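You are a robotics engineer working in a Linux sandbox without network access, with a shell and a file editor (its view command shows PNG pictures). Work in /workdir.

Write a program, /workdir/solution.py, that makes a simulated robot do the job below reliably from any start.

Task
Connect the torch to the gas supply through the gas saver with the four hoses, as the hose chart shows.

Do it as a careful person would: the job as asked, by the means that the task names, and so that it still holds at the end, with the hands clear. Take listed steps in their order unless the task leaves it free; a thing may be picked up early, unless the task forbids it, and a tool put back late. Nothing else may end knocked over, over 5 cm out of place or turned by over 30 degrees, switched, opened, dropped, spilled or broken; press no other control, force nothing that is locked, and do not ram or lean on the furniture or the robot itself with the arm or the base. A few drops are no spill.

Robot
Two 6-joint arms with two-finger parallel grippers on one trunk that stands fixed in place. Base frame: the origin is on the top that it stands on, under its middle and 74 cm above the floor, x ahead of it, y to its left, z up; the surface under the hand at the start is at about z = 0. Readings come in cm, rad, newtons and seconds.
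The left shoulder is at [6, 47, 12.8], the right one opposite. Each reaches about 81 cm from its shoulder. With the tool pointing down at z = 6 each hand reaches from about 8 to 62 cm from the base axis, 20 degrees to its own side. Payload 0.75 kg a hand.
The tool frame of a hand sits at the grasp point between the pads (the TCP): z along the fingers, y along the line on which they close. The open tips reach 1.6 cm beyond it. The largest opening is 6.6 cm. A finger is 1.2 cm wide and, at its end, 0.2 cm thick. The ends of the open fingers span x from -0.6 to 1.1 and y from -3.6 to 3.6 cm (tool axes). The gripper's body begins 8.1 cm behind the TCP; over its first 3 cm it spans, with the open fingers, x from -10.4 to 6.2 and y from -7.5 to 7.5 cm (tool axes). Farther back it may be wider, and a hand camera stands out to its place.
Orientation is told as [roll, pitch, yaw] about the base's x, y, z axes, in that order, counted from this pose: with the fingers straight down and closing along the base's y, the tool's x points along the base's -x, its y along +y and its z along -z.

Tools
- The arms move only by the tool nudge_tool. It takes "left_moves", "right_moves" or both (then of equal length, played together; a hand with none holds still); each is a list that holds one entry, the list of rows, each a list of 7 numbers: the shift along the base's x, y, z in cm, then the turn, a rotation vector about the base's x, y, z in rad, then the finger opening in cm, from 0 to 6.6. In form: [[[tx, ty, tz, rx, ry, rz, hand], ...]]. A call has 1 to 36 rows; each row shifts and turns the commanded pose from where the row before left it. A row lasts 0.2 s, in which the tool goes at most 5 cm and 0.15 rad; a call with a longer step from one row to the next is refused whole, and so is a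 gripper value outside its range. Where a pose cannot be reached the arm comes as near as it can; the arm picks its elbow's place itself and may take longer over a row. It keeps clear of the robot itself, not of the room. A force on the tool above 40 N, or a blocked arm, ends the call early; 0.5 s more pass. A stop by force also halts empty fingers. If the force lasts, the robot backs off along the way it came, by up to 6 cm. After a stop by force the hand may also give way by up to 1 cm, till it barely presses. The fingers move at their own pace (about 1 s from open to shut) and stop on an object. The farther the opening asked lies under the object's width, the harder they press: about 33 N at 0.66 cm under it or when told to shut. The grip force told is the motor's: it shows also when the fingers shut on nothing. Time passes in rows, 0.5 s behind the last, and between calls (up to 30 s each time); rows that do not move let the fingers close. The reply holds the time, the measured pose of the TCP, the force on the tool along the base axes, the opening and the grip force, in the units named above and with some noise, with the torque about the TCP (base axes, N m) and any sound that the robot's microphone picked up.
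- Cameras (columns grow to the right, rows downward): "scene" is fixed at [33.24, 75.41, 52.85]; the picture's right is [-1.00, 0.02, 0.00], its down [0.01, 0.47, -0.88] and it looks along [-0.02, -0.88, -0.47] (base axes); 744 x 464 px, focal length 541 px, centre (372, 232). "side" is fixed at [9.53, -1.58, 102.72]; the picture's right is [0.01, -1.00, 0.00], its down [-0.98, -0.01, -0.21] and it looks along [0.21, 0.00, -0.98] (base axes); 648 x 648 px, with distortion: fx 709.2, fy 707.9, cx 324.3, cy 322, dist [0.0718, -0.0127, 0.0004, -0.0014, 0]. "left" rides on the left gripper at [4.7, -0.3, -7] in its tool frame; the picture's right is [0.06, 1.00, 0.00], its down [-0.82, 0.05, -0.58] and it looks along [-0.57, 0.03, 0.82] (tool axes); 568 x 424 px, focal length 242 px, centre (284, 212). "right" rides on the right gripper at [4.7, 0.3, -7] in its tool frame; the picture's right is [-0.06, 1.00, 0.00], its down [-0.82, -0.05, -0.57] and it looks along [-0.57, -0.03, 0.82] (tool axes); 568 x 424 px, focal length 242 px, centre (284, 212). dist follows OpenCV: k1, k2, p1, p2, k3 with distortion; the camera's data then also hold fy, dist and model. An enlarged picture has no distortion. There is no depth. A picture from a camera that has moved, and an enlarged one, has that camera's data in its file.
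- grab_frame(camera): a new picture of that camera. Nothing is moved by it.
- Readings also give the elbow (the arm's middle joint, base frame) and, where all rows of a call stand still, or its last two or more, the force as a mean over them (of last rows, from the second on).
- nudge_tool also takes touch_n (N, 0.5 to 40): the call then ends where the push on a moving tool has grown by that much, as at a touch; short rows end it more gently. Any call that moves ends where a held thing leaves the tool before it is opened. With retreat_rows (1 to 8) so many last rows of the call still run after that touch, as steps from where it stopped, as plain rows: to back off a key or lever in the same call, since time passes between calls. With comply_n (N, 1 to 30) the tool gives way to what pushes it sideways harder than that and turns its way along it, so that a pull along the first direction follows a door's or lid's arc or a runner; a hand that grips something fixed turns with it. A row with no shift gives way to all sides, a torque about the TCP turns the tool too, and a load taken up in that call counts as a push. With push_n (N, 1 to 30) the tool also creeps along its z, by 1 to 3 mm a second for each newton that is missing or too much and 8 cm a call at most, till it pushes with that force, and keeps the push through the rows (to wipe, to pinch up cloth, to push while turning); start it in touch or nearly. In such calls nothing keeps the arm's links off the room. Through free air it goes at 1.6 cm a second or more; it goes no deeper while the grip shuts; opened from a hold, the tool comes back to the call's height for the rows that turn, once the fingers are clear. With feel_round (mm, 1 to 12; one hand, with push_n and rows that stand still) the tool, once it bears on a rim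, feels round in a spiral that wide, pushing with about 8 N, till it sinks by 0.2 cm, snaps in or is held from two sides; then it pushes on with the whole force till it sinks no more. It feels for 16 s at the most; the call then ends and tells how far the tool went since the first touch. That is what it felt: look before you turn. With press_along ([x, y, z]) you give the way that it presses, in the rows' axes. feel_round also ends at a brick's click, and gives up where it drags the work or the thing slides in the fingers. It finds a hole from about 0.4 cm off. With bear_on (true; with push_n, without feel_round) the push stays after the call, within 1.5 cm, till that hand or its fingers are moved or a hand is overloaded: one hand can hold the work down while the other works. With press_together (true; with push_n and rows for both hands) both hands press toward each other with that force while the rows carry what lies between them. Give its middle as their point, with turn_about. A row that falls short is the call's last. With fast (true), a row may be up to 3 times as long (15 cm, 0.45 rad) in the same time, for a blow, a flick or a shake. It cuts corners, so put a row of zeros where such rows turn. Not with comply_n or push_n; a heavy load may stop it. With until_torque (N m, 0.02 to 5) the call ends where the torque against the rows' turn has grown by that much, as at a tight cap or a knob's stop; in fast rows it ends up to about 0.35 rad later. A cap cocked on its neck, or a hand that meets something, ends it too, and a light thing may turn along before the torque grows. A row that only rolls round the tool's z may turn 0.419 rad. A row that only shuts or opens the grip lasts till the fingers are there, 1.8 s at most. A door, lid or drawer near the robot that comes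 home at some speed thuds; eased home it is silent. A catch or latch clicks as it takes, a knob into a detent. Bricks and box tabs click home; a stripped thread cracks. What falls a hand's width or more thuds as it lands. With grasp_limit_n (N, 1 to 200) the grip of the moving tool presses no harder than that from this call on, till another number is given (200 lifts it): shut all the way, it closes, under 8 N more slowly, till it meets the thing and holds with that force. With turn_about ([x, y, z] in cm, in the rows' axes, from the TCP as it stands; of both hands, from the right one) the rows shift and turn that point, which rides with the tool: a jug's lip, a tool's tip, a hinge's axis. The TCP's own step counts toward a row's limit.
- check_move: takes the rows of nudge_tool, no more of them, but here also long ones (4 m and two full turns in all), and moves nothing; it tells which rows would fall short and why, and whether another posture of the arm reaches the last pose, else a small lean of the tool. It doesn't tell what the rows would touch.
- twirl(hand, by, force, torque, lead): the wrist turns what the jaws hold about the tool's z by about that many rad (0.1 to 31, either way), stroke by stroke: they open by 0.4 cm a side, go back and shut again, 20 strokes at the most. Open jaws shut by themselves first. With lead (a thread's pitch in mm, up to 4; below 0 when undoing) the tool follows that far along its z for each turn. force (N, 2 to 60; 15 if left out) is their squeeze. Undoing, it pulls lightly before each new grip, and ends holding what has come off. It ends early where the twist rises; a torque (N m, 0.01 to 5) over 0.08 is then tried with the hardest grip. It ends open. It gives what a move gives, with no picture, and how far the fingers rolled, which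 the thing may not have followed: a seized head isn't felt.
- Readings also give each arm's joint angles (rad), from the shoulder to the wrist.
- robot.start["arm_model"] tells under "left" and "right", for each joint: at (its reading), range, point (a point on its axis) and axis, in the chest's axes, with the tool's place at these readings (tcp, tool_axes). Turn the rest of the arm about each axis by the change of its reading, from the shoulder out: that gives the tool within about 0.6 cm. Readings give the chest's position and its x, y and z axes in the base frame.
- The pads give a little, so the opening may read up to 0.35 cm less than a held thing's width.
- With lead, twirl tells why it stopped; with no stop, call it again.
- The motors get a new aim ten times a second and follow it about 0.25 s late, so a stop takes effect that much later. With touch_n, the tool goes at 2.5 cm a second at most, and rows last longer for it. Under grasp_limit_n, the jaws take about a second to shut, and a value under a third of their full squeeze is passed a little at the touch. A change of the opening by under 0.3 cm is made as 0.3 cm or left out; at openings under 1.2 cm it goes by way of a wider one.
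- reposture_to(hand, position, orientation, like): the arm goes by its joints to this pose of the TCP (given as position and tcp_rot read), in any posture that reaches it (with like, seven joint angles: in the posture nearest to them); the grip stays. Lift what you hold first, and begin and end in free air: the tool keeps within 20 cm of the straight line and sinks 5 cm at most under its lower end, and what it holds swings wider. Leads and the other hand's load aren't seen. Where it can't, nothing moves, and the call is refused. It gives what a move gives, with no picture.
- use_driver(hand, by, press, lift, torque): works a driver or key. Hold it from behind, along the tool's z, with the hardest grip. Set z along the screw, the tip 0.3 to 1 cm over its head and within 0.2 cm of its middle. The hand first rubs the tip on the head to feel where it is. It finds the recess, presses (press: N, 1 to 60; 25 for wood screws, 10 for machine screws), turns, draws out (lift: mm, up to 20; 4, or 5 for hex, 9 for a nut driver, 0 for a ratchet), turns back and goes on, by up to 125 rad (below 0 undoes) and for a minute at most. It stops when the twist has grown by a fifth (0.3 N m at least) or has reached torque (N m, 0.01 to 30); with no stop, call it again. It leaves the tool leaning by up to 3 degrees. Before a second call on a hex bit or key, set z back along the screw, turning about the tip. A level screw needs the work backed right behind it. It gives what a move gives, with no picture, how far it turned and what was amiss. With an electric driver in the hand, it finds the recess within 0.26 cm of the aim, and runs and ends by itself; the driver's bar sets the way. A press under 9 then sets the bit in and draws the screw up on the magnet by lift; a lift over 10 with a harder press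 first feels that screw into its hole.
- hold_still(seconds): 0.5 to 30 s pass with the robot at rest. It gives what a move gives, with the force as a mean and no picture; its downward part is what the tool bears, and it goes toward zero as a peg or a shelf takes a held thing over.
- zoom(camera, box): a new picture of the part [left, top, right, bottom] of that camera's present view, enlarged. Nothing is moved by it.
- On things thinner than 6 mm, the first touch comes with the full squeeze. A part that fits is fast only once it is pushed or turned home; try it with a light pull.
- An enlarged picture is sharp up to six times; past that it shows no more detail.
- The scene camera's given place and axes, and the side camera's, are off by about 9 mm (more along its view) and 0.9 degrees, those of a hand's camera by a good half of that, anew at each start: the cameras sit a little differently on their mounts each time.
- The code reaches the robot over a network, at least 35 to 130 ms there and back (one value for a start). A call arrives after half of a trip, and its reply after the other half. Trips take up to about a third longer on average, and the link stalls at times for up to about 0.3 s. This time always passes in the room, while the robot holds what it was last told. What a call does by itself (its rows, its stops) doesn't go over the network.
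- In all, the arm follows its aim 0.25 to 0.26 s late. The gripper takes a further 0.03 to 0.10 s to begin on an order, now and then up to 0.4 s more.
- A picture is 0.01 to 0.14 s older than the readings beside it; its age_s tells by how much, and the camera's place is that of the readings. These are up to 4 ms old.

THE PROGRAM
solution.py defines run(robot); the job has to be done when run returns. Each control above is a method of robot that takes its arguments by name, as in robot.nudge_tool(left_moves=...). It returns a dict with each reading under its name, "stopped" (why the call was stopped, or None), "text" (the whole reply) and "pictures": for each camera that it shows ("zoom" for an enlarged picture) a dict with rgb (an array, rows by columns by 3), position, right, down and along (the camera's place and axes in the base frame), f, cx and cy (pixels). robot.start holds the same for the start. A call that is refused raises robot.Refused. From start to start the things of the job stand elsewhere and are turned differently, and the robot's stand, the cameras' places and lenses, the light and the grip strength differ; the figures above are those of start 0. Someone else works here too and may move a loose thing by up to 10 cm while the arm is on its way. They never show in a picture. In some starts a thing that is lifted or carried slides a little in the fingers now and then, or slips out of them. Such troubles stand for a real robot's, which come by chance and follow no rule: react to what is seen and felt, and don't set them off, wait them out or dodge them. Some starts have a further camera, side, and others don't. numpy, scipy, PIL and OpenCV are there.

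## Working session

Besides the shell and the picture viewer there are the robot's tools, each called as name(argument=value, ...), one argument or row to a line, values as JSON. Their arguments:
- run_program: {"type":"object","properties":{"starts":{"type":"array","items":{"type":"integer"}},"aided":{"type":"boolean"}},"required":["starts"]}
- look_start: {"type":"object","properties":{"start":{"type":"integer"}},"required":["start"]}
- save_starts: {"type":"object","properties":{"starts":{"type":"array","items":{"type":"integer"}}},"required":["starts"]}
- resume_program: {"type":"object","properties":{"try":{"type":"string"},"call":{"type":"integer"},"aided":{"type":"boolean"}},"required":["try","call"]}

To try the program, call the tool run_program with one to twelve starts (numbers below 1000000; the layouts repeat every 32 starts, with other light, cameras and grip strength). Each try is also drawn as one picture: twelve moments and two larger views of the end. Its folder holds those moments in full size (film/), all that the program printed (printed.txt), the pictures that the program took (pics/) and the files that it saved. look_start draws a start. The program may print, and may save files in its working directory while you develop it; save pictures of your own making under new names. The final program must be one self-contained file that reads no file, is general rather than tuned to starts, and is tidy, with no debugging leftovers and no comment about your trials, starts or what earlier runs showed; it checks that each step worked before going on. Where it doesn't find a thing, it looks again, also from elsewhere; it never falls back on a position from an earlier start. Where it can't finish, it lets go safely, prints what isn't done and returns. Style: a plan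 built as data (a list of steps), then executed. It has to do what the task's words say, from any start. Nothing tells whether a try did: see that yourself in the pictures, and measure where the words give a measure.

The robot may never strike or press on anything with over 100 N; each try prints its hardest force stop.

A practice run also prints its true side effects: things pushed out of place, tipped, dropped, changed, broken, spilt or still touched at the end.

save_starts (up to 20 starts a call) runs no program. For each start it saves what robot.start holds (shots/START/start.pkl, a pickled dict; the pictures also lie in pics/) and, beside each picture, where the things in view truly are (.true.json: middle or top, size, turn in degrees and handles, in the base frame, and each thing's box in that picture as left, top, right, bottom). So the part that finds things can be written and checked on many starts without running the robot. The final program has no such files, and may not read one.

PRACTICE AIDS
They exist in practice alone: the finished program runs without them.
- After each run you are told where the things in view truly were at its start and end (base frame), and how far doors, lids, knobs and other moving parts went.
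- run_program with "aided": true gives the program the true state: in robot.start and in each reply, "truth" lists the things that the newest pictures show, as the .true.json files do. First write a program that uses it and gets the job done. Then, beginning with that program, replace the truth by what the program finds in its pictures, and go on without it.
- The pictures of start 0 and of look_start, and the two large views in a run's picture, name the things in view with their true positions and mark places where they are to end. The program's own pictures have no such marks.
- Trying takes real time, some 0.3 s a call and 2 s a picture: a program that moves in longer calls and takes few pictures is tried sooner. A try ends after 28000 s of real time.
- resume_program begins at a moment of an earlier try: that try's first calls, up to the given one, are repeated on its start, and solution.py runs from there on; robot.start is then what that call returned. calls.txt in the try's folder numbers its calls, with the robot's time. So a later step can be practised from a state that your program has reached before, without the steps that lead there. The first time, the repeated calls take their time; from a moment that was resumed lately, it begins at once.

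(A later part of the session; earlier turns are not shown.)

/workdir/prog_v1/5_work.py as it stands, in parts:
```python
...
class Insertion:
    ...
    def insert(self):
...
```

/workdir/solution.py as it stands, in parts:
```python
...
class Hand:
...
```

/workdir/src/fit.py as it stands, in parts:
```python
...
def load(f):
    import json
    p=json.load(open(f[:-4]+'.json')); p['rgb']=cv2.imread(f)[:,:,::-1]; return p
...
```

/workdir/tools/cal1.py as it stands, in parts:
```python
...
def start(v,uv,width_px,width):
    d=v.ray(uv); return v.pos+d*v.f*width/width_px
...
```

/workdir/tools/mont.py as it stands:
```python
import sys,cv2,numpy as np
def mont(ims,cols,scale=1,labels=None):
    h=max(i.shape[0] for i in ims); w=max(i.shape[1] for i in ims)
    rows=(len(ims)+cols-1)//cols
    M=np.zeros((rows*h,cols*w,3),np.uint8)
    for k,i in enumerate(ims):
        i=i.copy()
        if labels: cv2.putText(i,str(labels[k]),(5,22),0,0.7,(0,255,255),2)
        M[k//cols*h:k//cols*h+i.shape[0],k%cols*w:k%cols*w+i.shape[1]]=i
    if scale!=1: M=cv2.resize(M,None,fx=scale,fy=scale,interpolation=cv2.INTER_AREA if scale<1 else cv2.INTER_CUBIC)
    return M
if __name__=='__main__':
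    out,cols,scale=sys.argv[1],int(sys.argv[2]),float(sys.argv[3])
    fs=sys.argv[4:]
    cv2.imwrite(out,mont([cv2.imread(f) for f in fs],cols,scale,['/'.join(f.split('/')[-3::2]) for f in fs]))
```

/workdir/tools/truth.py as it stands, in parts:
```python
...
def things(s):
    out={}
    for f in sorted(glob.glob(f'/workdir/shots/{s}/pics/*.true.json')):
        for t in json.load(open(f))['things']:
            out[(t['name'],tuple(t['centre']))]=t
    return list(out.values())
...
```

```bash
cd /workdir; for s in 2 5; do echo == $s; cut -c1-260 runs/018_start$s/notes.txt | head -24; done; grep "real time" runs/018_*/notes.txt; echo == 3; grep -vE "   up |press|   socket|  see " runs/018_start3/notes.txt | cut -c1-220 | sed -n 14,140p
```

```text
== 2
[7] left fingers [ 0.12 -0.32  0.19] 0.98
[14] right fingers [-0.08  0.2   0.56] 0.98
[21]    socket fit 0.93
[26]    socket fit 0.97
[31]    socket fit 0.97
[36]    socket fit 0.93
[37]       * 36.3 ["left hand out of reach, approached as far as the arm can: row 5 (row 5: the arm would meet the robot's body; short by 1.3 cm and 0.052 rad)"]
[38]       * 37.1 ["left hand out of reach, approached as far as the arm can: row 1 (row 1: the arm would meet the robot's body; short by 1.7 cm and 0.07 rad)"]
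[42]    socket fit 0.98
[43]       * 40.1 ["left hand out of reach, approached as far as the arm can: row 3 (row 3: the arm would meet the robot's body; short by 1.8 cm and 0.0 rad)"]
[44]       * 40.9 ["left hand out of reach, approached as far as the arm can: row 1 (row 1: the arm would meet the robot's body; short by 2.1 cm and 0.017 rad)"]
[44] SETBACK find the sockets before the left hand the left hand did not get to its place
[52]    socket fit 0.96
[57]    socket fit 0.92
[62]    socket fit 0.98
[67]    socket fit 0.96
[68]       * 64.3 ["left hand out of reach, approached as far as the arm can: row 5 (row 5: the arm would meet the robot's body; short by 0.7 cm and 0.017 rad)"]
[69]       * 65.1 ["left hand out of reach, approached as far as the arm can: row 1 (row 1: the arm would meet the robot's body; short by 1.3 cm and 0.052 rad)"]
[73]    socket fit 0.98
[74]       * 68.1 ["left hand out of reach, approached as far as the arm can: row 3 (row 3: the arm would meet the robot's body; short by 2.2 cm and 0.0 rad)"]
[75]       * 68.9 ["left hand out of reach, approached as far as the arm can: row 1 (row 1: the arm would meet the robot's body; short by 2.1 cm and 0.017 rad)"]
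[75] SETBACK find the sockets before the left hand the left hand did not get to its place
[83]    socket fit 0.91
[88]    socket fit 0.95
== 5
[7] left fingers [ 0.34  0.02 -1.  ] 0.99
[14] right fingers [ 0.24 -0.09  0.74] 0.96
[21]    socket fit 0.91
[26]    socket fit 0.91
[31]    socket fit 0.91
[36]    socket fit 0.92
[41]    socket fit 0.91
[46]    socket fit 0.88
[46] left the blue socket of the supply [48.55 29.98  4.22] [0.  1.4 0.1]
[46] left the red socket of the supply [48.66 24.11  4.25] [0.  1.1 0.1]
[46] left the red socket of the gas saver IN [48.75  9.71  4.3 ] [0.  0.9 0.3]
[46] left the blue socket of the gas saver IN [48.8   3.74  4.27] [0.  0.6 0.3]
[46] left the blue socket of the gas saver OUT [48.83 -6.3   4.09] [0.  0.5 0. ]
[46] left the red socket of the gas saver OUT [ 48.95 -12.37   3.9 ] [0.  0.2 0.3]
[46] askew [ 2.08 -0.9   0.65]
[55]    socket fit 0.08
[55] SETBACK find the sockets before the right hand a blue socket could not be measured
[64]    socket fit 0.14
[64] SETBACK find the sockets before the right hand a blue socket could not be measured
[73]    socket fit 0.13
[73] SETBACK find the sockets before the right hand a blue socket could not be measured
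[75] real time 50.95 cpu 3.14
runs/018_start2/notes.txt:[107] real time 66.21 cpu 3.47
runs/018_start3/notes.txt:[1075] real time 1540.12 cpu 175.23
runs/018_start5/notes.txt:[75] real time 50.95 cpu 3.14
runs/018_start9/notes.txt:[536] real time 632.25 cpu 52.57
== 3
[75] right the red socket of the gas saver IN [48.39  8.82  4.82] [ 0.  -0.3 -1.2]
[75] askew [ 2.04 -1.17 -0.6 ]
[91]    hose red 1.4 [ 49. -20. -15.] [ 45. -34. -15.]
[91]    hose blue 1.4 [34. -1. 15.] [30. 26. 15.]
[91]    hose red 2.0 [38. 13.  0.] [39. 27.  0.]
[91]    hose blue 2.1 [ 42.   5. -15.] [ 36. -20. -15.]
[91] >>> the blue socket of the gas saver OUT left 0.3 (np.float64(-0.5), np.float64(1.3527597162015965))
[93]    hover [41.58  5.3   0.99] [  0.8   1.2 -14.8] 1.0 moved [-0.32  0.19  0.12]
[95]    down [41.64  5.13  1.  ] [  0.7   1.4 -15.1] 0.99 [ 1.4  -0.07  4.24]
[97]    down [41.67  5.08  0.96] [  0.6   1.5 -15.2] 0.95 [ 0.75 -0.3   2.25]
[98]    at [ 0.4  -0.07  0.89] [-2.4  2.6  2.9]
[112]       * 123.4 ['the left tool went since the first touch: [0.8, -0.18, -0.58]', 'stopped in row 3 (left hand): it sank and bears again, or is held from two sides; the commanded pose is now the measured one']
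[129]       * 155.9 ['left hand out of reach, approached as far as the arm can: row 3 (row 3: the arm is stretched; short by 0.0 cm and 0.0 rad)', 'the left tool went since the first touch: [0.42, 0.06, -0.41]']
[144]       * 189.1 ['left hand out of reach, approached as far as the arm can: row 3 (row 3: joint 2 at its end (1 is at the shoulder); short by 0.0 cm and 0.0 rad)', 'the left tool went since the first touch: [0.48, -0
[147] SETBACK plug a hose into the blue socket of the gas saver OUT the blue plug has swung round in the fingers
[149]       * 194.6 ["stopped in row 6 (left hand): the force on the tool changed by as much as was asked; the commanded pose now lies on the row's line, as far along as the tool got"]
[151]       * 197.9 ['left hand out of reach, approached as far as the arm can: row 2 (row 2: the arm is stretched; short by 1.6 cm and 0.0 rad)']
[166]    hose red 1.5 [39. 27.  0.] [38. 13.  0.]
[166]    hose red 1.5 [ 49. -20. -15.] [ 45. -34. -15.]
[166]    hose blue 1.6 [35. -6.  0.] [30. 25. 30.]
[166]    hose blue 2.2 [ 36. -20.  15.] [ 43.  -4. -15.]
[166] >>> the red socket of the supply left 0.3 (np.float64(-0.0), 4.0)
[168]    hover [39.07 27.61  0.96] [ 0.8  1.6 -6.1] 0.98 moved [-0.36  0.54  0.09]
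[170]    down [39.16 27.39  0.92] [ 0.7  2.  -6.6] 0.99 [ 1.34 -0.12  4.2 ]
[172]    down [39.23 27.33  0.93] [ 0.6  2.  -6.6] 0.96 [ 0.64 -0.11  2.18]
[174]    at [0.32 0.11 0.93] [0.5 0.4 1.4]
[190]       * 256.7 ['the left tool went since the first touch: [0.84, -0.02, -0.08]', 'stopped in row 3 (left hand): it sank and bears again, or is held from two sides; the commanded pose is now the measured one']
[200]       * 267.7 ['heard: snap']
[201] RESULT the red socket of the supply True [ 1.37 -0.01  0.05]
[205]    inspect the red socket of the supply 0.77 [0.16 0.2  0.07]
[205]    DEPTH 1.44 [ 0.04 -0.   -0.  ] [ 0.01 -0.    0.03]
[221]    hose blue 1.5 [30. 25. 30.] [35. -6.  0.]
[221]    hose red 1.7 [ 45. -34. -15.] [ 49. -20. -15.]
[221]    hose blue 2.2 [ 43.  -4. -15.] [ 36. -20.  15.]
[221]    hose red 3.5 [ 40.  11. -15.] supply
[221] >>> the red socket of the torch right 0.3 (np.float64(0.0), 4.0)
[223]    hover [ 44.91 -33.82   0.96] [  0.3  -1.4 -18.9] 0.99 moved [-0.16  0.14  0.09]
[225]    down [ 44.74 -33.83   0.9 ] [ -0.   -1.3 -19.1] 0.99 [ 1.88 -0.14  4.17]
[227]    down [ 44.69 -33.84   0.91] [ -0.1  -1.2 -19.2] 0.95 [0.78 0.15 2.35]
[228]    at [ 0.31 -0.08  0.9 ] [0.3 0.2 1.3]
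[243]       * 332.6 ['the right tool went since the first touch: [0.89, -0.07, 0.03]', 'stopped in row 3 (right hand): it sank and bears again, or is held from two sides; the commanded pose is now the measured one']
[254]       * 346.4 ['heard: snap']
[255] RESULT the red socket of the torch True [1.42 0.02 0.06]
[259]    inspect the red socket of the torch 0.8 [ 0.39  0.04 -0.02]
[259]    DEPTH 1.41 [ 0.01 -0.02 -0.  ] [-0.07 -0.02  0.07]
[275]    hose blue 2.0 [30. 25. 30.] [35. -6.  0.]
[275]    hose blue 2.1 [ 43.  -4. -15.] [ 36. -20.  15.]
[275]    hose red 3.0 [ 49. -20. -29.] torch
[275]    hose red 3.9 [ 40.  11. -15.] supply
[275] >>> the blue socket of the gas saver IN right 0.3 (np.float64(0.5), 4.0)
[277]    hover [34.33 -5.77  1.07] [0.2 0.6 0.2] 1.0 moved [-0.39  0.6   0.2 ]
[279]    down [34.26 -5.8   1.09] [ 0.1  0.6 -0.1] 0.99 [ 1.52 -0.22  4.29]
[281]    down [34.22 -5.79  1.07] [ 0.1  0.6 -0.1] 0.94 [ 0.62 -0.06  2.26]
[283]    at [0.31 0.03 0.9 ] [0.1 0.9 0.9]
[313]       * 446.1 ['the right tool went since the first touch: [0.08, -0.08, 0.13]']
[338]       * 487.9 ['the right tool went since the first touch: [0.85, -0.02, -0.07]', 'stopped in row 3 (right hand): it sank and bears again, or is held from two sides; the commanded pose is now the measured one']
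[346]       * 502.0 ['heard: snap']
[347] RESULT the blue socket of the gas saver IN True [ 1.39 -0.02  0.02]
[351]    inspect the blue socket of the gas saver IN 0.8 [ 0.34 -0.01 -0.03]
[351]    DEPTH 1.4 [ 0.   -0.02 -0.01] [-0.03 -0.04  0.01]
[367]    hose blue 2.0 [30. 26. 15.] gas saver IN
[367]    hose blue 2.2 [ 36. -20.  15.] [ 43.  -4. -15.]
[367]    hose red 2.7 [ 49. -20. -27.] torch
[367]    hose red 3.8 [ 40.  11. -15.] supply
[367] >>> the blue socket of the supply left 0.3 (np.float64(-0.0), 4.0)
[369]    hover [29.82 25.72  1.06] [-0.5  0.6 15.6] 0.94 moved [0.3  0.14 0.19]
[371]    down [29.81 25.69  1.02] [-0.5  1.  15.2] 0.99 [1.26 0.04 3.78]
[373]    down [29.8  25.68  1.02] [-0.6  1.2 15.1] 0.96 [0.85 0.06 2.38]
[375]    at [ 0.35 -0.11  0.93] [ 0.5 -0.9  1.2]
[389]       * 568.3 ['the left tool went since the first touch: [0.86, 0.07, -0.04]', 'stopped in row 3 (left hand): it sank and bears again, or is held from two sides; the commanded pose is now the measured one']
[399]       * 579.3 ['heard: snap']
[400] RESULT the blue socket of the supply True [ 1.33 -0.    0.06]
[404]    inspect the blue socket of the supply 0.79 [0.16 0.2  0.13]
[404]    DEPTH 1.44 [ 0.04 -0.   -0.  ] [ 0.01 -0.01  0.04]
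[420]    hose blue 2.2 [ 43.  -4. -15.] [ 36. -20.  15.]
[420]    hose red 3.1 [ 50. -20. -27.] torch
[420]    hose red 3.6 [ 40.  11. -15.] supply
[420]    hose blue 3.7 supply gas saver IN
[420] >>> the red socket of the gas saver IN left 0.3 (np.float64(-0.0), 4.0)
[422]    hover [40.09 10.98  1.  ] [  4.8   1.  -13.2] 0.99 moved [-0.08  0.48  0.13]
[424]    down [40.15 10.83  1.01] [  4.6   1.2 -13.5] 1.0 [1.48 0.14 4.05]
[426]    down [40.19 10.77  1.02] [  4.5   1.2 -13.6] 0.98 [ 0.96 -0.05  2.4 ]
[427]    at [ 0.29 -0.09  1.05] [0.7 0.4 1.4]
[447]       * 654.6 ['the left tool went since the first touch: [0.83, -0.02, -0.1]', 'stopped in row 3 (left hand): it sank and bears again, or is held from two sides; the commanded pose is now the measured one']
[457]       * 669.4 ['heard: snap']
[458] RESULT the red socket of the gas saver IN True [ 1.46  0.18 -0.11]
[462]    inspect the red socket of the gas saver IN 0.86 [0.16 0.25 0.05]
[462]    DEPTH 1.35 [-0.05  0.01  0.  ] [-0.05  0.01  0.  ]
[478]    hose blue 2.3 [ 43.  -4. -15.] [ 36. -20.  15.]
[478]    hose red 3.0 [ 49. -20. -30.] torch
[478]    hose blue 3.0 supply gas saver IN
[478]    hose red 4.7 supply gas saver IN
[478] >>> the blue socket of the torch right 0.3 (np.float64(0.0), 4.0)
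[480]    hover [ 35.67 -19.28   1.07] [ 0.7 -1.6 17.5] 0.89 moved [-0.07  0.23  0.2 ]
[481]    tug right 2 [ 32.17 -20.48   0.75] [ 0.   0.  21.6] 0.3 [-3.9  -2.25  0.  ] 0.36
[486]       * 716.2 ["stopped in row 9 (right hand): the force on the tool changed by as much as was asked; the commanded pose now lies on the row's line, as far along as the tool got"]
[487]    hose grip 0.61 [ 32.1  -20.38   1.95]
[489] SETBACK plug a hose into the blue socket of the torch its plug had to be drawn clear first
[505]    hose blue 2.0 [ 32. -23.   0.] [ 43.  -4. -15.]
[505]    hose red 3.0 [ 49. -20. -30.] torch
[505]    hose blue 3.5 gas saver IN supply
[505]    hose red 5.1 supply gas saver IN
[505] >>> the red socket of the gas saver OUT None None None
[505]    tug right 2 [ 46.22 -18.3    0.75] [  0.    0.  -18.4] 0.3 [-4.5  0.   0. ] 0.36
[510]       * 753.7 ["stopped in row 9 (right hand): the force on the tool changed by as much as was asked; the commanded pose now lies on the row's line, as far along as the tool got"]
[511]    hose grip 0.58 [ 46.36 -18.46   1.82]
[513] SETBACK plug a hose into the red socket of the gas saver OUT its plug had to be drawn clear first
[529]    hose red 2.8 [ 46. -18. -15.] torch
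[529]    hose blue 3.4 supply gas saver IN
[529]    hose red 4.8 gas saver IN supply
[543]    hose blue 2.5 [ 43.  -4. -15.] [ 32. -22.   0.]
[543]    hose red 2.5 [ 46. -18. -18.] torch
[543]    hose blue 3.5 supply gas saver IN
[543]    hose red 4.5 supply gas saver IN
[543] >>> the red socket of the gas saver OUT right 0.3 (np.float64(0.0), 4.0)
[545]    hover [ 45.3  -17.83   1.01] [ -7.8   1.1 -22.9] 0.99 moved [-0.3   0.09  0.14]
[547]    down [ 45.22 -17.79   0.96] [ -8.1   1.2 -23.2] 0.99 [ 1.91 -0.26  4.16]
[549]    down [ 45.2  -17.78   0.96] [ -8.2   1.3 -23.3] 0.95 [0.73 0.   2.16]
[550]    at [ 0.39 -0.    0.99] [ 1.  -0.4  1.4]
[575]       * 847.8 ['the right tool went since the first touch: [0.53, -0.03, 0.03]', 'stopped in row 3 (right hand): it sank and bears again, or is held from two sides; the commanded pose is now the measured one']
[583]       * 860.3 ['heard: snap']
[584] RESULT the red socket of the gas saver OUT True [ 1.58 -0.05  0.07]
[588]    inspect the red socket of the gas saver OUT 0.81 [0.35 0.04 0.01]
[588]    DEPTH 1.52 [ 0.12 -0.01 -0.  ] [-0.01 -0.01  0.12]
[604]    hose blue 1.9 [ 43.  -4. -15.] [ 32. -23.   0.]
[604]    hose red 3.5 gas saver OUT torch
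[604]    hose blue 3.7 supply gas saver IN
```

```bash
cd /workdir; grep -vE "   up |press|   socket|  see " runs/018_start3/notes.txt | cut -c1-250 | sed -n 141,190p; echo; awk -F'[][]' '$2>=100 && $2<=151' runs/018_start3/notes.txt | grep -v "      up" | cut -c1-200 | head -60;  python tools/lastpics.py 018_start5 -4: 2>&1 | tail -2; cat tools/lastpics.py
```

```text
[604]    hose red 5.0 gas saver IN supply
[604] >>> the blue socket of the gas saver OUT right 0.3 (np.float64(0.0), 4.0)
[606]    hover [42.8  -3.45  0.98] [ -0.2  -0.3 -13.6] 1.0 moved [-0.37  0.16  0.11]
[608]    down [42.74 -3.43  1.  ] [ -0.1  -0.2 -14. ] 1.0 [1.36 0.17 4.23]
[610]    down [42.72 -3.38  0.99] [ -0.2  -0.2 -14. ] 0.94 [0.76 0.06 2.29]
[613]    at [ 0.36 -0.07  0.85] [4.3 6.1 6. ]
[628]       * 925.3 ['the right tool went since the first touch: [0.69, -0.01, -0.04]', 'stopped in row 3 (right hand): it sank and bears again, or is held from two sides; the commanded pose is now the measured one']
[636]       * 937.3 ['heard: snap']
[637] RESULT the blue socket of the gas saver OUT True [ 1.37 -0.04  0.  ]
[641]    inspect the blue socket of the gas saver OUT 0.78 [ 0.35  0.06 -0.03]
[641]    DEPTH 1.39 [-0.01 -0.   -0.  ] [-0.04 -0.01  0.02]
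[657]    hose blue 2.5 [ 32. -23.  11.] gas saver OUT
[657]    hose red 3.2 torch gas saver OUT
[657]    hose blue 3.4 supply gas saver IN
[657]    hose red 4.8 gas saver IN supply
[657] >>> the blue socket of the torch right 0.3 (np.float64(0.0), 4.0)
[659]    hover [ 32.1  -22.64   1.05] [ 0.8 -1.4  5.4] 1.0 moved [-0.09  0.27  0.18]
[661]    down [ 31.96 -22.76   0.98] [ 0.4 -1.3  5.1] 0.99 [1.62 0.05 4.04]
[663]    down [ 31.91 -22.79   0.97] [ 0.3 -1.3  5. ] 0.95 [0.8  0.03 2.2 ]
[664]    at [ 0.31 -0.06  0.98] [ 1.2 -0.5  2.8]
[682]       * 1004.7 ['stops so far: 1', 'stopped in row 6 (right hand): the arm was blocked; the commanded pose is now the measured one']
[683]       * 1006.6 ['stops so far: 2', 'stopped in row 6 (right hand): the arm was blocked; the commanded pose is now the measured one']
[683] SETBACK plug a hose into the blue socket of the torch the right hand did not get to its place
[684]       * 1008.5 ['stops so far: 2']
[685]       * 1010.7 ['stops so far: 2']
[686]       * 1012.6 ['stops so far: 2']
[687]       * 1014.0 ['stops so far: 2']
[688]       * 1016.9 ['stops so far: 2']
[689]       * 1019.3 ['stops so far: 2']
[691]       * 1020.7 ['stops so far: 2']
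[693]       * 1022.1 ['stops so far: 2']
[695]       * 1024.5 ['stops so far: 2']
[696]       * 1029.0 ['stops so far: 2']
[698]       * 1030.5 ['stops so far: 2']
[700]       * 1031.9 ['stops so far: 2']
[702]       * 1034.3 ['stops so far: 2']
[702]    hose blue 3.7 gas saver IN supply
[702]    hose red 4.9 supply gas saver IN
[702]    hose red 6.8 gas saver OUT torch
[703]       * 1038.2 ['stops so far: 2']
[705]       * 1039.6 ['stops so far: 2']
[707]       * 1041.0 ['stops so far: 2']
[709]       * 1042.8 ['stops so far: 2']
[710]       * 1046.6 ['stops so far: 2']
[712]       * 1048.0 ['stops so far: 2']
[714]       * 1049.4 ['stops so far: 2']
[716]       * 1051.2 ['stops so far: 2']
[716]    hose blue 3.7 supply gas saver IN
[716]    hose red 4.7 supply gas saver IN
[716]    hose red 10.0 torch gas saver OUT

[103]       socket [48.08 -7.69  4.39] [-0.   1.4 -2.6] 0.99
[103]    see tip [-2.98  0.49  0.31] ang [-0.2  0.7] met 0.86 held [0.38 0.01 0.89] tilt 0.29 o 1.86 F [-0.6 -0.1  1.2]
[105]       socket [48.16 -7.65  4.41] [-0.   0.8 -2.7] 0.98
[105]    see tip [-2.72 -0.11 -0.44] ang [ 0.2 -0.6] met 0.79 held [0.4  0.01 0.87] tilt 0.28 o 1.86 F [-3.5  5.4 -1.1]
[107]       socket [48.13 -7.64  4.4 ] [-0.   0.7 -2.9] 0.96
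[107]    see tip [-2.18  0.05 -0.04] ang [ 0.3 -0.1] met 0.83 held [0.38 0.01 0.89] tilt 0.29 o 1.86 F [-3.7  4.2 -0.5]
[109]       socket [48.16 -7.52  4.38] [-0.   0.7 -2.9] 0.98
[109]    see tip [-0.37 -0.14 -0.02] ang [-0.1 -0.3] met 0.79 held [0.39 0.01 0.88] tilt 0.29 o 1.86 F [-3.2  6.1 -0.6]
[111]       socket [48.15 -7.5   4.37] [-0.   0.7 -2.9] 0.97
[111]    see tip [-0.23 -0.02  0.02] ang [-0.1 -0. ] met 0.8 held [0.38 0.01 0.88] tilt 0.29 o 1.86 F [-4.7  4.9 -1. ]
[112]       * 123.4 ['the left tool went since the first touch: [0.8, -0.18, -0.58]', 'stopped in row 3 (left hand): it sank and bears again, or is held from two sides; the commanded pose is now the m
[113]       socket [48.19 -7.39  4.38] [-0.   0.7 -2.9] 0.89
[113]    see tip [ 0.38 -0.   -0.03] ang [3.9 7.9] met 0.85 held [0.6  0.01 0.64] tilt 0.23 o 1.62 F [-8.75  4.69 -1.44]
[117]       socket [48.12 -7.45  4.21] [-0.   0.7 -2.9] 1.0
[117]    see tip [-2.97  0.23  0.74] ang [-0.  -0.3] met 0.72 held [0.61 0.01 0.63] tilt 0.07 o 1.62 F [ 1.5 -2.3  0.9]
[119]       socket [48.11 -7.46  4.22] [-0.   1.  -2.8] 0.98
[119]    see tip [-2.52 -0.07  0.08] ang [-0.1  0.3] met 0.71 held [0.61 0.01 0.63] tilt 0.07 o 1.62 F [-5.6  6.1 -0.8]
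[121]       socket [48.16 -7.43  4.22] [-0.   1.  -2.8] 0.97
[121]    see tip [-2.19 -0.04 -0.11] ang [-0.2 -0.1] met 0.72 held [0.61 0.01 0.63] tilt 0.07 o 1.62 F [-5.9  6.8 -0.6]
[123]       socket [48.11 -7.31  4.28] [-0.   1.  -2.8] 0.93
[123]    see tip [-0.23 -0.16 -0.01] ang [0.2 0.4] met 0.87 held [0.59 0.01 0.65] tilt 0.07 o 1.62 F [-4.7  5.6 -0.6]
[126]       socket [48.16 -7.33  4.22] [-0.   1.  -2.8] 0.99
[126]    see tip [-0.58  0.01  0.11] ang [-0.1 -0.4] met 0.86 held [0.59 0.01 0.65] tilt 0.06 o 1.62 F [-5.6  5.9 -1.3]
[128]       socket [48.17 -7.33  4.24] [-0.   1.  -2.8] 0.94
[128]    see tip [-0.31 -0.05  0.  ] ang [ 0.3 -0. ] met 0.86 held [0.59 0.01 0.65] tilt 0.07 o 1.62 F [-5.5  7.2 -1.2]
[129]       * 155.9 ['left hand out of reach, approached as far as the arm can: row 3 (row 3: the arm is stretched; short by 0.0 cm and 0.0 rad)', 'the left tool went since the first touch: [0.42, 0.0
[130]       socket [48.17 -7.15  4.26] [-0.   1.  -2.8] 0.78
[130]    see tip [ 0.25 -0.01 -0.07] ang [1.5 6.7] met 0.76 held [0.71 0.01 0.66] tilt 0.02 o 1.62 F [-5.48  0.46 -4.69]
[134]       socket [48.09 -7.35  4.28] [-0.   1.  -2.8] 0.0
[134]    see tip [-0.27  2.12  0.83] ang [3.  1.2] met 0.99 held [0.65 0.03 0.66] tilt 0.09 o 1.62 F [ 5.6 -6.1  0. ]
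[136]       socket [48.15 -7.41  4.2 ] [-0.   1.  -2.8] 0.99
[136]    see tip [-2.33  0.07  1.26] ang [0.  0.5] met 0.76 held [0.64 0.03 0.68] tilt 0.05 o 1.62 F [-5.1  6.1 -0.8]
[138]       socket [48.16 -7.42  4.21] [-0.   1.2 -2.5] 1.0
[138]    see tip [-2.26  0.05  0.05] ang [-0.3  0.4] met 0.71 held [0.65 0.03 0.67] tilt 0.05 o 1.62 F [-4.2  6.1 -1. ]
[143]       socket [48.18 -7.32  4.23] [-0.   1.2 -2.5] 0.9
[143]    see tip [-0.37 -0.04  0.03] ang [ 0.5 -0. ] met 0.85 held [0.65 0.03 0.66] tilt 0.05 o 1.62 F [-4.7  6.3 -1.2]
[144]       * 189.1 ['left hand out of reach, approached as far as the arm can: row 3 (row 3: joint 2 at its end (1 is at the shoulder); short by 0.0 cm and 0.0 rad)', 'the left tool went since the fi
[145]       socket [48.18 -7.19  4.23] [-0.   1.2 -2.5] 0.79
[145]    see tip [ 0.38 -0.03 -0.05] ang [4.5 6.4] met 0.73 held [0.8  0.01 0.66] tilt 0.01 o 1.62 F [-6.45  2.19 -2.13]
[147] SETBACK plug a hose into the blue socket of the gas saver OUT the blue plug has swung round in the fingers
[149]       * 194.6 ["stopped in row 6 (left hand): the force on the tool changed by as much as was asked; the commanded pose now lies on the row's line, as far along as the tool got"]
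[151]       * 197.9 ['left hand out of reach, approached as far as the arm can: row 2 (row 2: the arm is stretched; short by 1.6 cm and 0.0 rad)']
                                 ~~~^^^
ValueError: invalid literal for int() with base 10: '018_start5'
import cv2,glob,sys
sys.path.insert(0,'/workdir/tools')
from mont import mont
d=sys.argv[1]; sel=sys.argv[2]; cols=int(sys.argv[3]) if len(sys.argv)>3 else 3; sc=float(sys.argv[4]) if len(sys.argv)>4 else 1
d=glob.glob(f'/workdir/runs/{int(d):03d}_*')[0]
fs=[f for f in sorted(glob.glob(d+'/pics/*.png')) if '/000_' not in f]
if ':' in sel: fs=eval(f'fs[{sel}]')
else: fs=[f for k in sel.split(',') for f in fs if int(f.split('/')[-1].split('_')[0])==int(k)]
cv2.imwrite('/workdir/v/a.jpg',mont([cv2.resize(cv2.imread(f),(568,424)) for f in fs],cols,sc,[f.split('/')[-1][:-4] for f in fs]))
```

```bash
cd /workdir; sed -i "s|d=glob.glob(f'/workdir/runs/{int(d):03d}_\*')\[0\]|d=glob.glob(f'/workdir/runs/{int(d):03d}_*')[0] if d.isdigit() else '/workdir/runs/%03d_start%s'%(int(d.split('.')[0]),d.split('.')[1])|" tools/lastpics.py; sed -i "s/extra = \[l\[:170\] for l in reply\['text'\].split('\\\\n') if 'out of reach' in l or not l.startswith(('left', 'right', 'chest', 'time'))\]/extra = [l[:170] for l in reply['text'].split('\\\\n') if 'out of reach' in l or not l.startswith(('left', 'right', 'chest', 'time', 'stops so'))]/" prog/9_debug.py; grep extra prog/9_debug.py | head -1; awk -F'[][]' '$2>=664 && $2<=686' runs/018_start3/notes.txt | cut -c1-200; python tools/lastpics.py 18.5 49,51,53,54,55 3 0.8; cp v/a.jpg v/b.jpg; ls runs/018_start3/pics | grep -E "^(67|68|69|70).*png" | tr '\n' ' '
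```

```text
    extra = [l[:170] for l in reply['text'].split('\n') if 'out of reach' in l or not l.startswith(('left', 'right', 'chest', 'time', 'stops so'))]
[664]    at [ 0.31 -0.06  0.98] [ 1.2 -0.5  2.8]
[669]       socket [ 48.38 -32.63   4.83] [ 0.  -1.3 -1.4] 0.41
[669]    see tip [-3.43  1.23  0.94] ang [1.6 0.2] met 0.69 held [ 0.37 -0.02  0.9 ] tilt 0.3 o 1.86 F [-1.8  3.2  3.3]
[671]       socket [ 48.38 -32.63   4.8 ] [-0.  -1.6 -1.6] 0.97
[671]    see tip [-2.56  0.83 -0.1 ] ang [ 1.4 -0. ] met 0.57 held [ 0.38 -0.02  0.89] tilt 0.3 o 1.86 F [-6.1  4.9  1.2]
[673]       socket [ 48.35 -32.64   4.8 ] [-0.  -1.5 -1.5] 0.75
[673]    see tip [-2.36  0.6   0.01] ang [ 0.9 -0. ] met 0.6 held [ 0.38 -0.02  0.89] tilt 0.3 o 1.86 F [-6.5  6.6  1.2]
[674]       up [-0.89  0.8  -0.2 ]
[675]       up [-0.51  0.71 -0.01]
[676]       up [-0.43  0.56  0.02]
[677]       up [-0.37  0.42  0.03]
[678]       socket [ 48.55 -32.62   4.68] [-0.  -1.5 -1.5] 0.44
[678]    see tip [-0.36  0.44  0.05] ang [ 0.2 -0. ] met 0.57 held [ 0.38 -0.02  0.89] tilt 0.3 o 1.86 F [-10.7  13.6   1.3]
[679]       up [-0.37  0.35  0.03]
[680]       up [-0.34  0.28  0.02]
[681]       up [-0.42  0.2   0.05]
[682]       * 1004.7 ['stops so far: 1', 'stopped in row 6 (right hand): the arm was blocked; the commanded pose is now the measured one']
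[683]       * 1006.6 ['stops so far: 2', 'stopped in row 6 (right hand): the arm was blocked; the commanded pose is now the measured one']
[683] SETBACK plug a hose into the blue socket of the torch the right hand did not get to its place
[684]       * 1008.5 ['stops so far: 2']
[685]       * 1010.7 ['stops so far: 2']
[686]       * 1012.6 ['stops so far: 2']
670_zoom.png 672_zoom.png 674_zoom.png 679_zoom.png 681_zoom.png 683_zoom.png 686_zoom.png 694_zoom.png 698_left.png 700_left.png 702_left.png 705_right.png 707_right.png 709_right.png 
```

View /workdir/v/b.jpg

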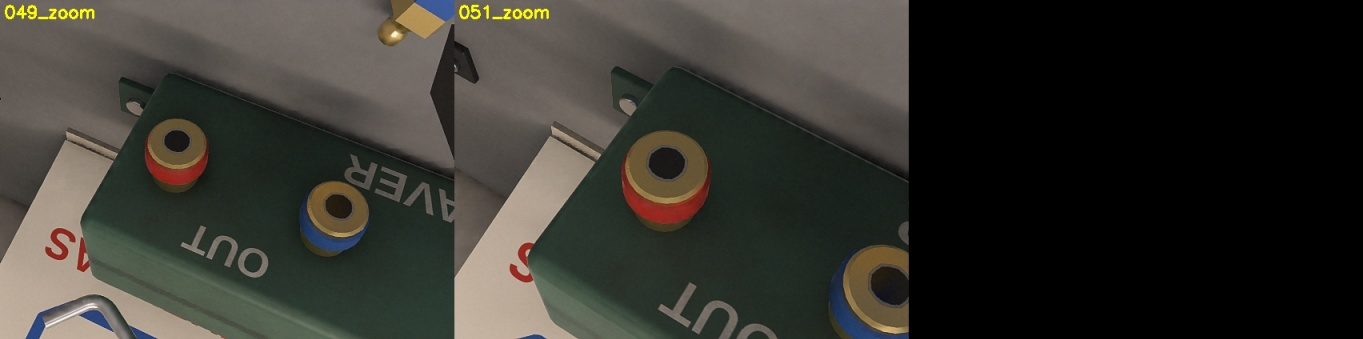

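```bash
cd /workdir; ls runs/018_start5/pics | grep png | tr '\n' ' '; python tools/lastpics.py 18.5 -4: 2 1; cp v/a.jpg v/b.jpg; ls runs/018_start3/pics | grep -E "^(69|7[0-9][0-9]|8[0-2]).*png" | tr '\n' ' '; sed -n '676,686p' runs/018_start3/calls.txt
```

```text
000_left.png 000_right.png 000_scene.png 000_side.png 002_left.png 004_left.png 007_left.png 010_right.png 013_right.png 015_right.png 019_left.png 021_zoom.png 023_zoom.png 024_zoom.png 027_zoom.png 029_zoom.png 030_zoom.png 032_zoom.png 034_zoom.png 035_zoom.png 038_zoom.png 040_zoom.png 041_zoom.png 043_zoom.png 046_zoom.png 047_zoom.png 049_zoom.png 051_zoom.png 052_zoom.png 057_right.png 060_zoom.png 062_zoom.png 063_zoom.png 068_right.png 071_zoom.png 073_zoom.png 074_zoom.png 079_right.png 082_zoom.png 084_zoom.png 085_zoom.png 694_zoom.png 698_left.png 700_left.png 702_left.png 705_right.png 707_right.png 709_right.png 712_zoom.png 714_zoom.png 716_zoom.png 720_zoom.png 722_zoom.png 724_zoom.png 726_zoom.png 732_zoom.png 744_left.png 746_left.png 748_left.png 751_right.png 753_right.png 755_right.png 758_left.png 760_left.png 762_left.png 765_right.png 768_right.png 770_right.png 773_left.png 775_left.png 777_left.png 780_right.png 782_right.png 784_right.png 787_zoom.png 791_left.png 793_left.png 795_left.png 798_right.png 800_right.png 802_right.png 805_left.png 808_left.png 810_left.png 813_right.png 815_right.png 817_right.png 820_left.png 822_left.png 824_left.png 827_right.png 829_right.png 676 995.3 s nudge_tool
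677 997.0 s nudge_tool
678 997.1 s zoom
679 999.3 s nudge_tool
680 1001.0 s nudge_tool
681 1003.0 s nudge_tool
682 1004.7 s nudge_tool
683 1006.6 s nudge_tool
684 1008.5 s nudge_tool
685 1010.7 s nudge_tool
686 1012.6 s nudge_tool
```

View /workdir/v/b.jpg

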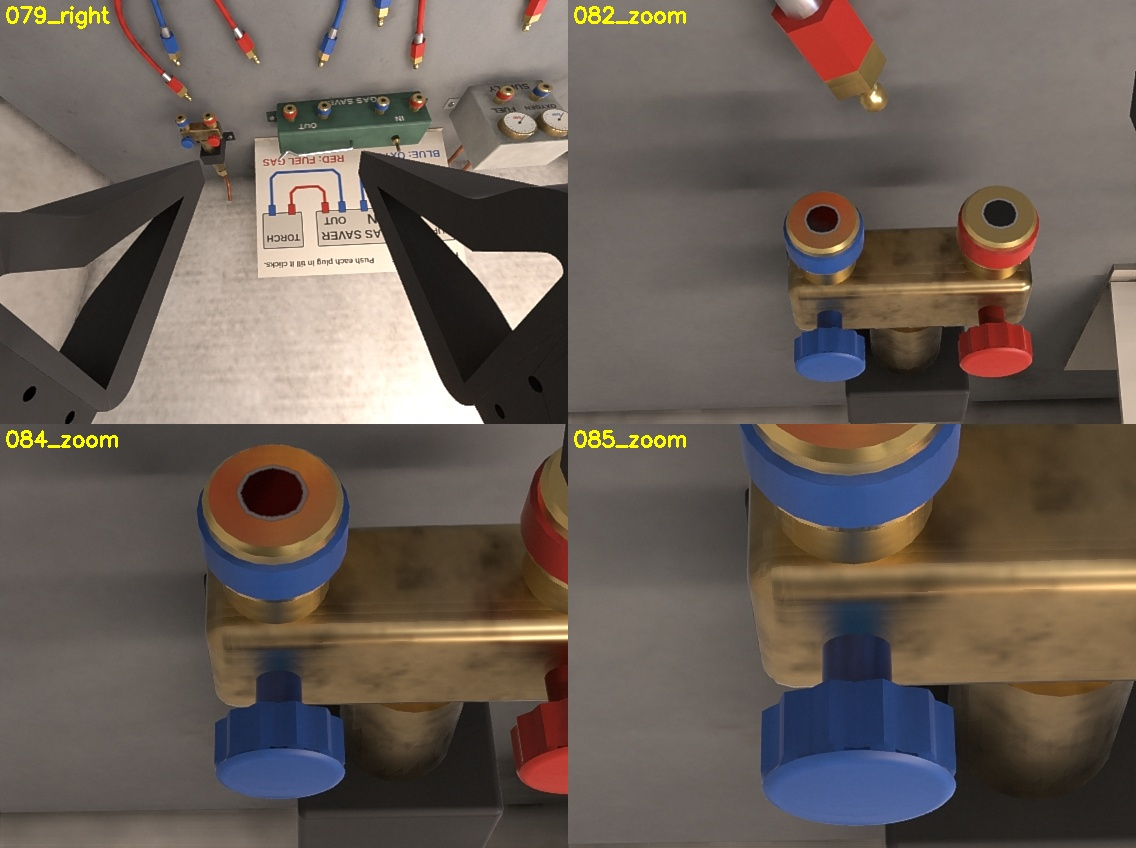

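```bash
cd /workdir; python tools/lastpics.py 18.3 705,712,720,722,726,732,751,753 3 0.9
```

```text
(no output)
```

View /workdir/v/a.jpg

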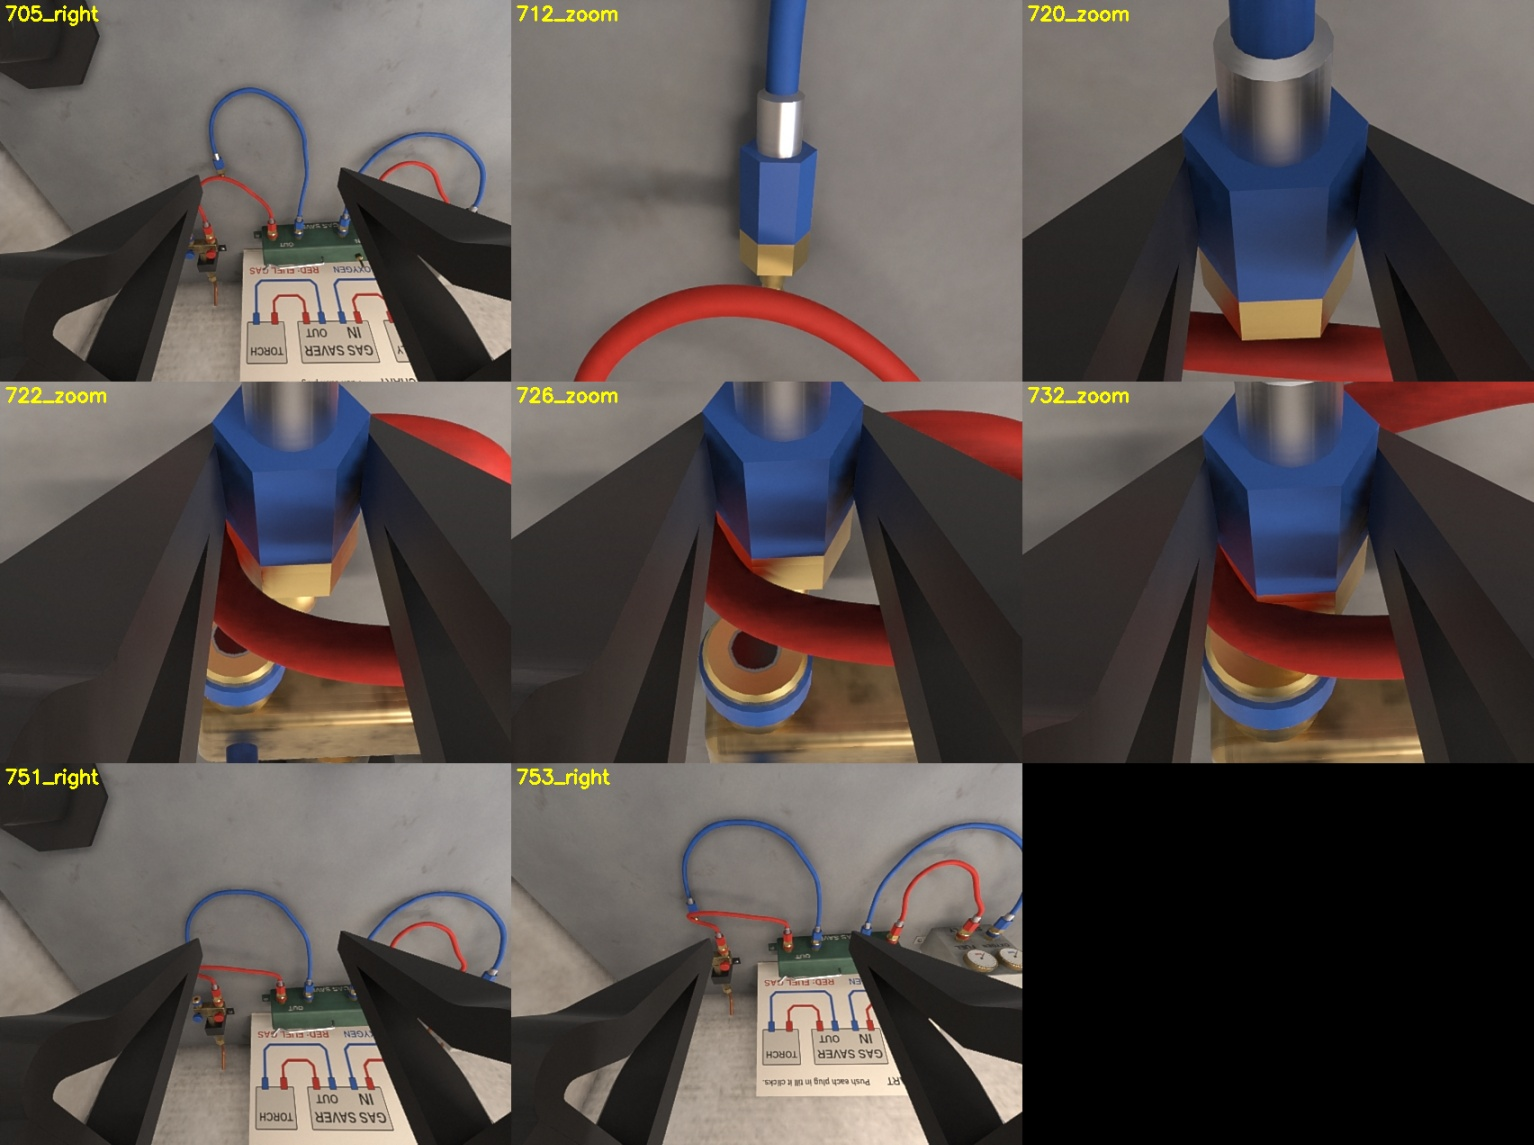

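```bash
cd /workdir; cat tools/truth.py; cat > tools/t4.py <<'E'
import sys,pickle,os
sys.path.insert(0,'/workdir/tools'); sys.path.insert(0,'/workdir'); os.chdir('/tmp')
from truth import things
from solution import *
class R: pass
seen={}
for s in range(32):
    T=things(s)
    tray=[t for t in T if 'tray' in str(t)]
    r=R(); r.start=pickle.load(open(f'/workdir/shots/{s}/start.pkl','rb'))
    hands=[Hand(r,n) for n in ('left','right')]
    print(s, str(tray)[:110], [h.arm.shoulder.round(0) for h in hands])
E
python tools/t4.py
```

```text
import json,glob,pickle,numpy as np
def things(s):
    out={}
    for f in sorted(glob.glob(f'/workdir/shots/{s}/pics/*.true.json')):
        for t in json.load(open(f))['things']:
            out[(t['name'],tuple(t['centre']))]=t
    return list(out.values())
if __name__=='__main__':
    for s in range(32):
        T=things(s)
        st=pickle.load(open(f'/workdir/shots/{s}/start.pkl','rb'))
        print(s,list(st['pictures']),st['left_position'],st['right_position'],st['arm_model']['left']['point'][0], [(t['name'],t['centre'],t.get('yaw')) for t in T if 'hose' not in t['name'] or 'chart' in t['name']])
        print('    ',' '.join(f"{t['name'][0]}({t['centre'][0]},{t['centre'][1]},{t['centre'][2]};{t['yaw']:.0f},{t['tilt']})" for t in sorted(T,key=lambda t:-t['centre'][1]) if 'plug' in t['name']))
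0 [] [array([ 6., 47., 13.]), array([  6., -47.,  13.])]
1 [] [array([ 6., 47., 13.]), array([  6., -47.,  13.])]
2 [] [array([ 6., 47., 13.]), array([  6., -47.,  13.])]
3 [] [array([ 6., 47., 13.]), array([  6., -47.,  13.])]
4 [{'name': 'scrap tray', 'centre': [28.0, 54.0, 1.5], 'size': [11.0, 10.0, 3.0], 'yaw': -90.0, 'tilt': 0, 'foot [array([ 6., 47., 13.]), array([  6., -47.,  13.])]
5 [] [array([ 6., 47., 13.]), array([  6., -47.,  13.])]
6 [{'name': 'scrap tray', 'centre': [28.0, 54.0, 1.5], 'size': [11.0, 10.0, 3.0], 'yaw': -90.0, 'tilt': 0, 'foot [array([ 6., 47., 13.]), array([  6., -47.,  13.])]
7 [] [array([ 6., 47., 13.]), array([  6., -47.,  13.])]
8 [] [array([ 6., 47., 13.]), array([  6., -47.,  13.])]
9 [{'name': 'scrap tray', 'centre': [33.0, 39.0, 1.5], 'size': [11.0, 10.0, 3.0], 'yaw': -90.0, 'tilt': 0, 'foot [array([ 6., 47., 13.]), array([  6., -47.,  13.])]
10 [{'name': 'scrap tray', 'centre': [33.0, 54.0, 1.5], 'size': [11.0, 10.0, 3.0], 'yaw': -90.0, 'tilt': 0, 'foot [array([ 6., 47., 13.]), array([  6., -47.,  13.])]
11 [{'name': 'scrap tray', 'centre': [28.0, 49.0, 1.5], 'size': [11.0, 10.0, 3.0], 'yaw': -90.0, 'tilt': 0, 'foot [array([ 6., 47., 13.]), array([  6., -47.,  13.])]
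12 [] [array([ 6., 47., 13.]), array([  6., -47.,  13.])]
13 [] [array([ 6., 47., 13.]), array([  6., -47.,  13.])]
14 [] [array([ 6., 47., 13.]), array([  6., -47.,  13.])]
15 [{'name': 'scrap tray', 'centre': [33.0, 49.0, 1.5], 'size': [11.0, 10.0, 3.0], 'yaw': -90.0, 'tilt': 0, 'foot [array([ 6., 47., 13.]), array([  6., -47.,  13.])]
16 [{'name': 'scrap tray', 'centre': [33.0, 54.0, 1.5], 'size': [11.0, 10.0, 3.0], 'yaw': -90.0, 'tilt': 0, 'foot [array([ 6., 47., 13.]), array([  6., -47.,  13.])]
17 [{'name': 'scrap tray', 'centre': [28.0, 39.0, 1.5], 'size': [11.0, 10.0, 3.0], 'yaw': -90.0, 'tilt': 0, 'foot [array([ 6., 47., 13.]), array([  6., -47.,  13.])]
18 [] [array([ 6., 47., 13.]), array([  6., -47.,  13.])]
19 [] [array([ 6., 47., 13.]), array([  6., -47.,  13.])]
20 [] [array([ 6., 47., 13.]), array([  6., -47.,  13.])]
21 [] [array([ 6., 47., 13.]), array([  6., -47.,  13.])]
22 [{'name': 'scrap tray', 'centre': [33.0, 54.0, 1.5], 'size': [11.0, 10.0, 3.0], 'yaw': -90.0, 'tilt': 0, 'foot [array([ 6., 47., 13.]), array([  6., -47.,  13.])]
23 [{'name': 'scrap tray', 'centre': [28.0, 49.0, 1.5], 'size': [11.0, 10.0, 3.0], 'yaw': -90.0, 'tilt': 0, 'foot [array([ 6., 47., 13.]), array([  6., -47.,  13.])]
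24 [] [array([ 6., 47., 13.]), array([  6., -47.,  13.])]
25 [] [array([ 6., 47., 13.]), array([  6., -47.,  13.])]
26 [] [array([ 6., 47., 13.]), array([  6., -47.,  13.])]
27 [] [array([ 6., 47., 13.]), array([  6., -47.,  13.])]
28 [] [array([ 6., 47., 13.]), array([  6., -47.,  13.])]
29 [] [array([ 6., 47., 13.]), array([  6., -47.,  13.])]
30 [{'name': 'scrap tray', 'centre': [33.0, 39.0, 1.5], 'size': [11.0, 10.0, 3.0], 'yaw': -90.0, 'tilt': 0, 'foot [array([ 6., 47., 13.]), array([  6., -47.,  13.])]
31 [] [array([ 6., 47., 13.]), array([  6., -47.,  13.])]
```

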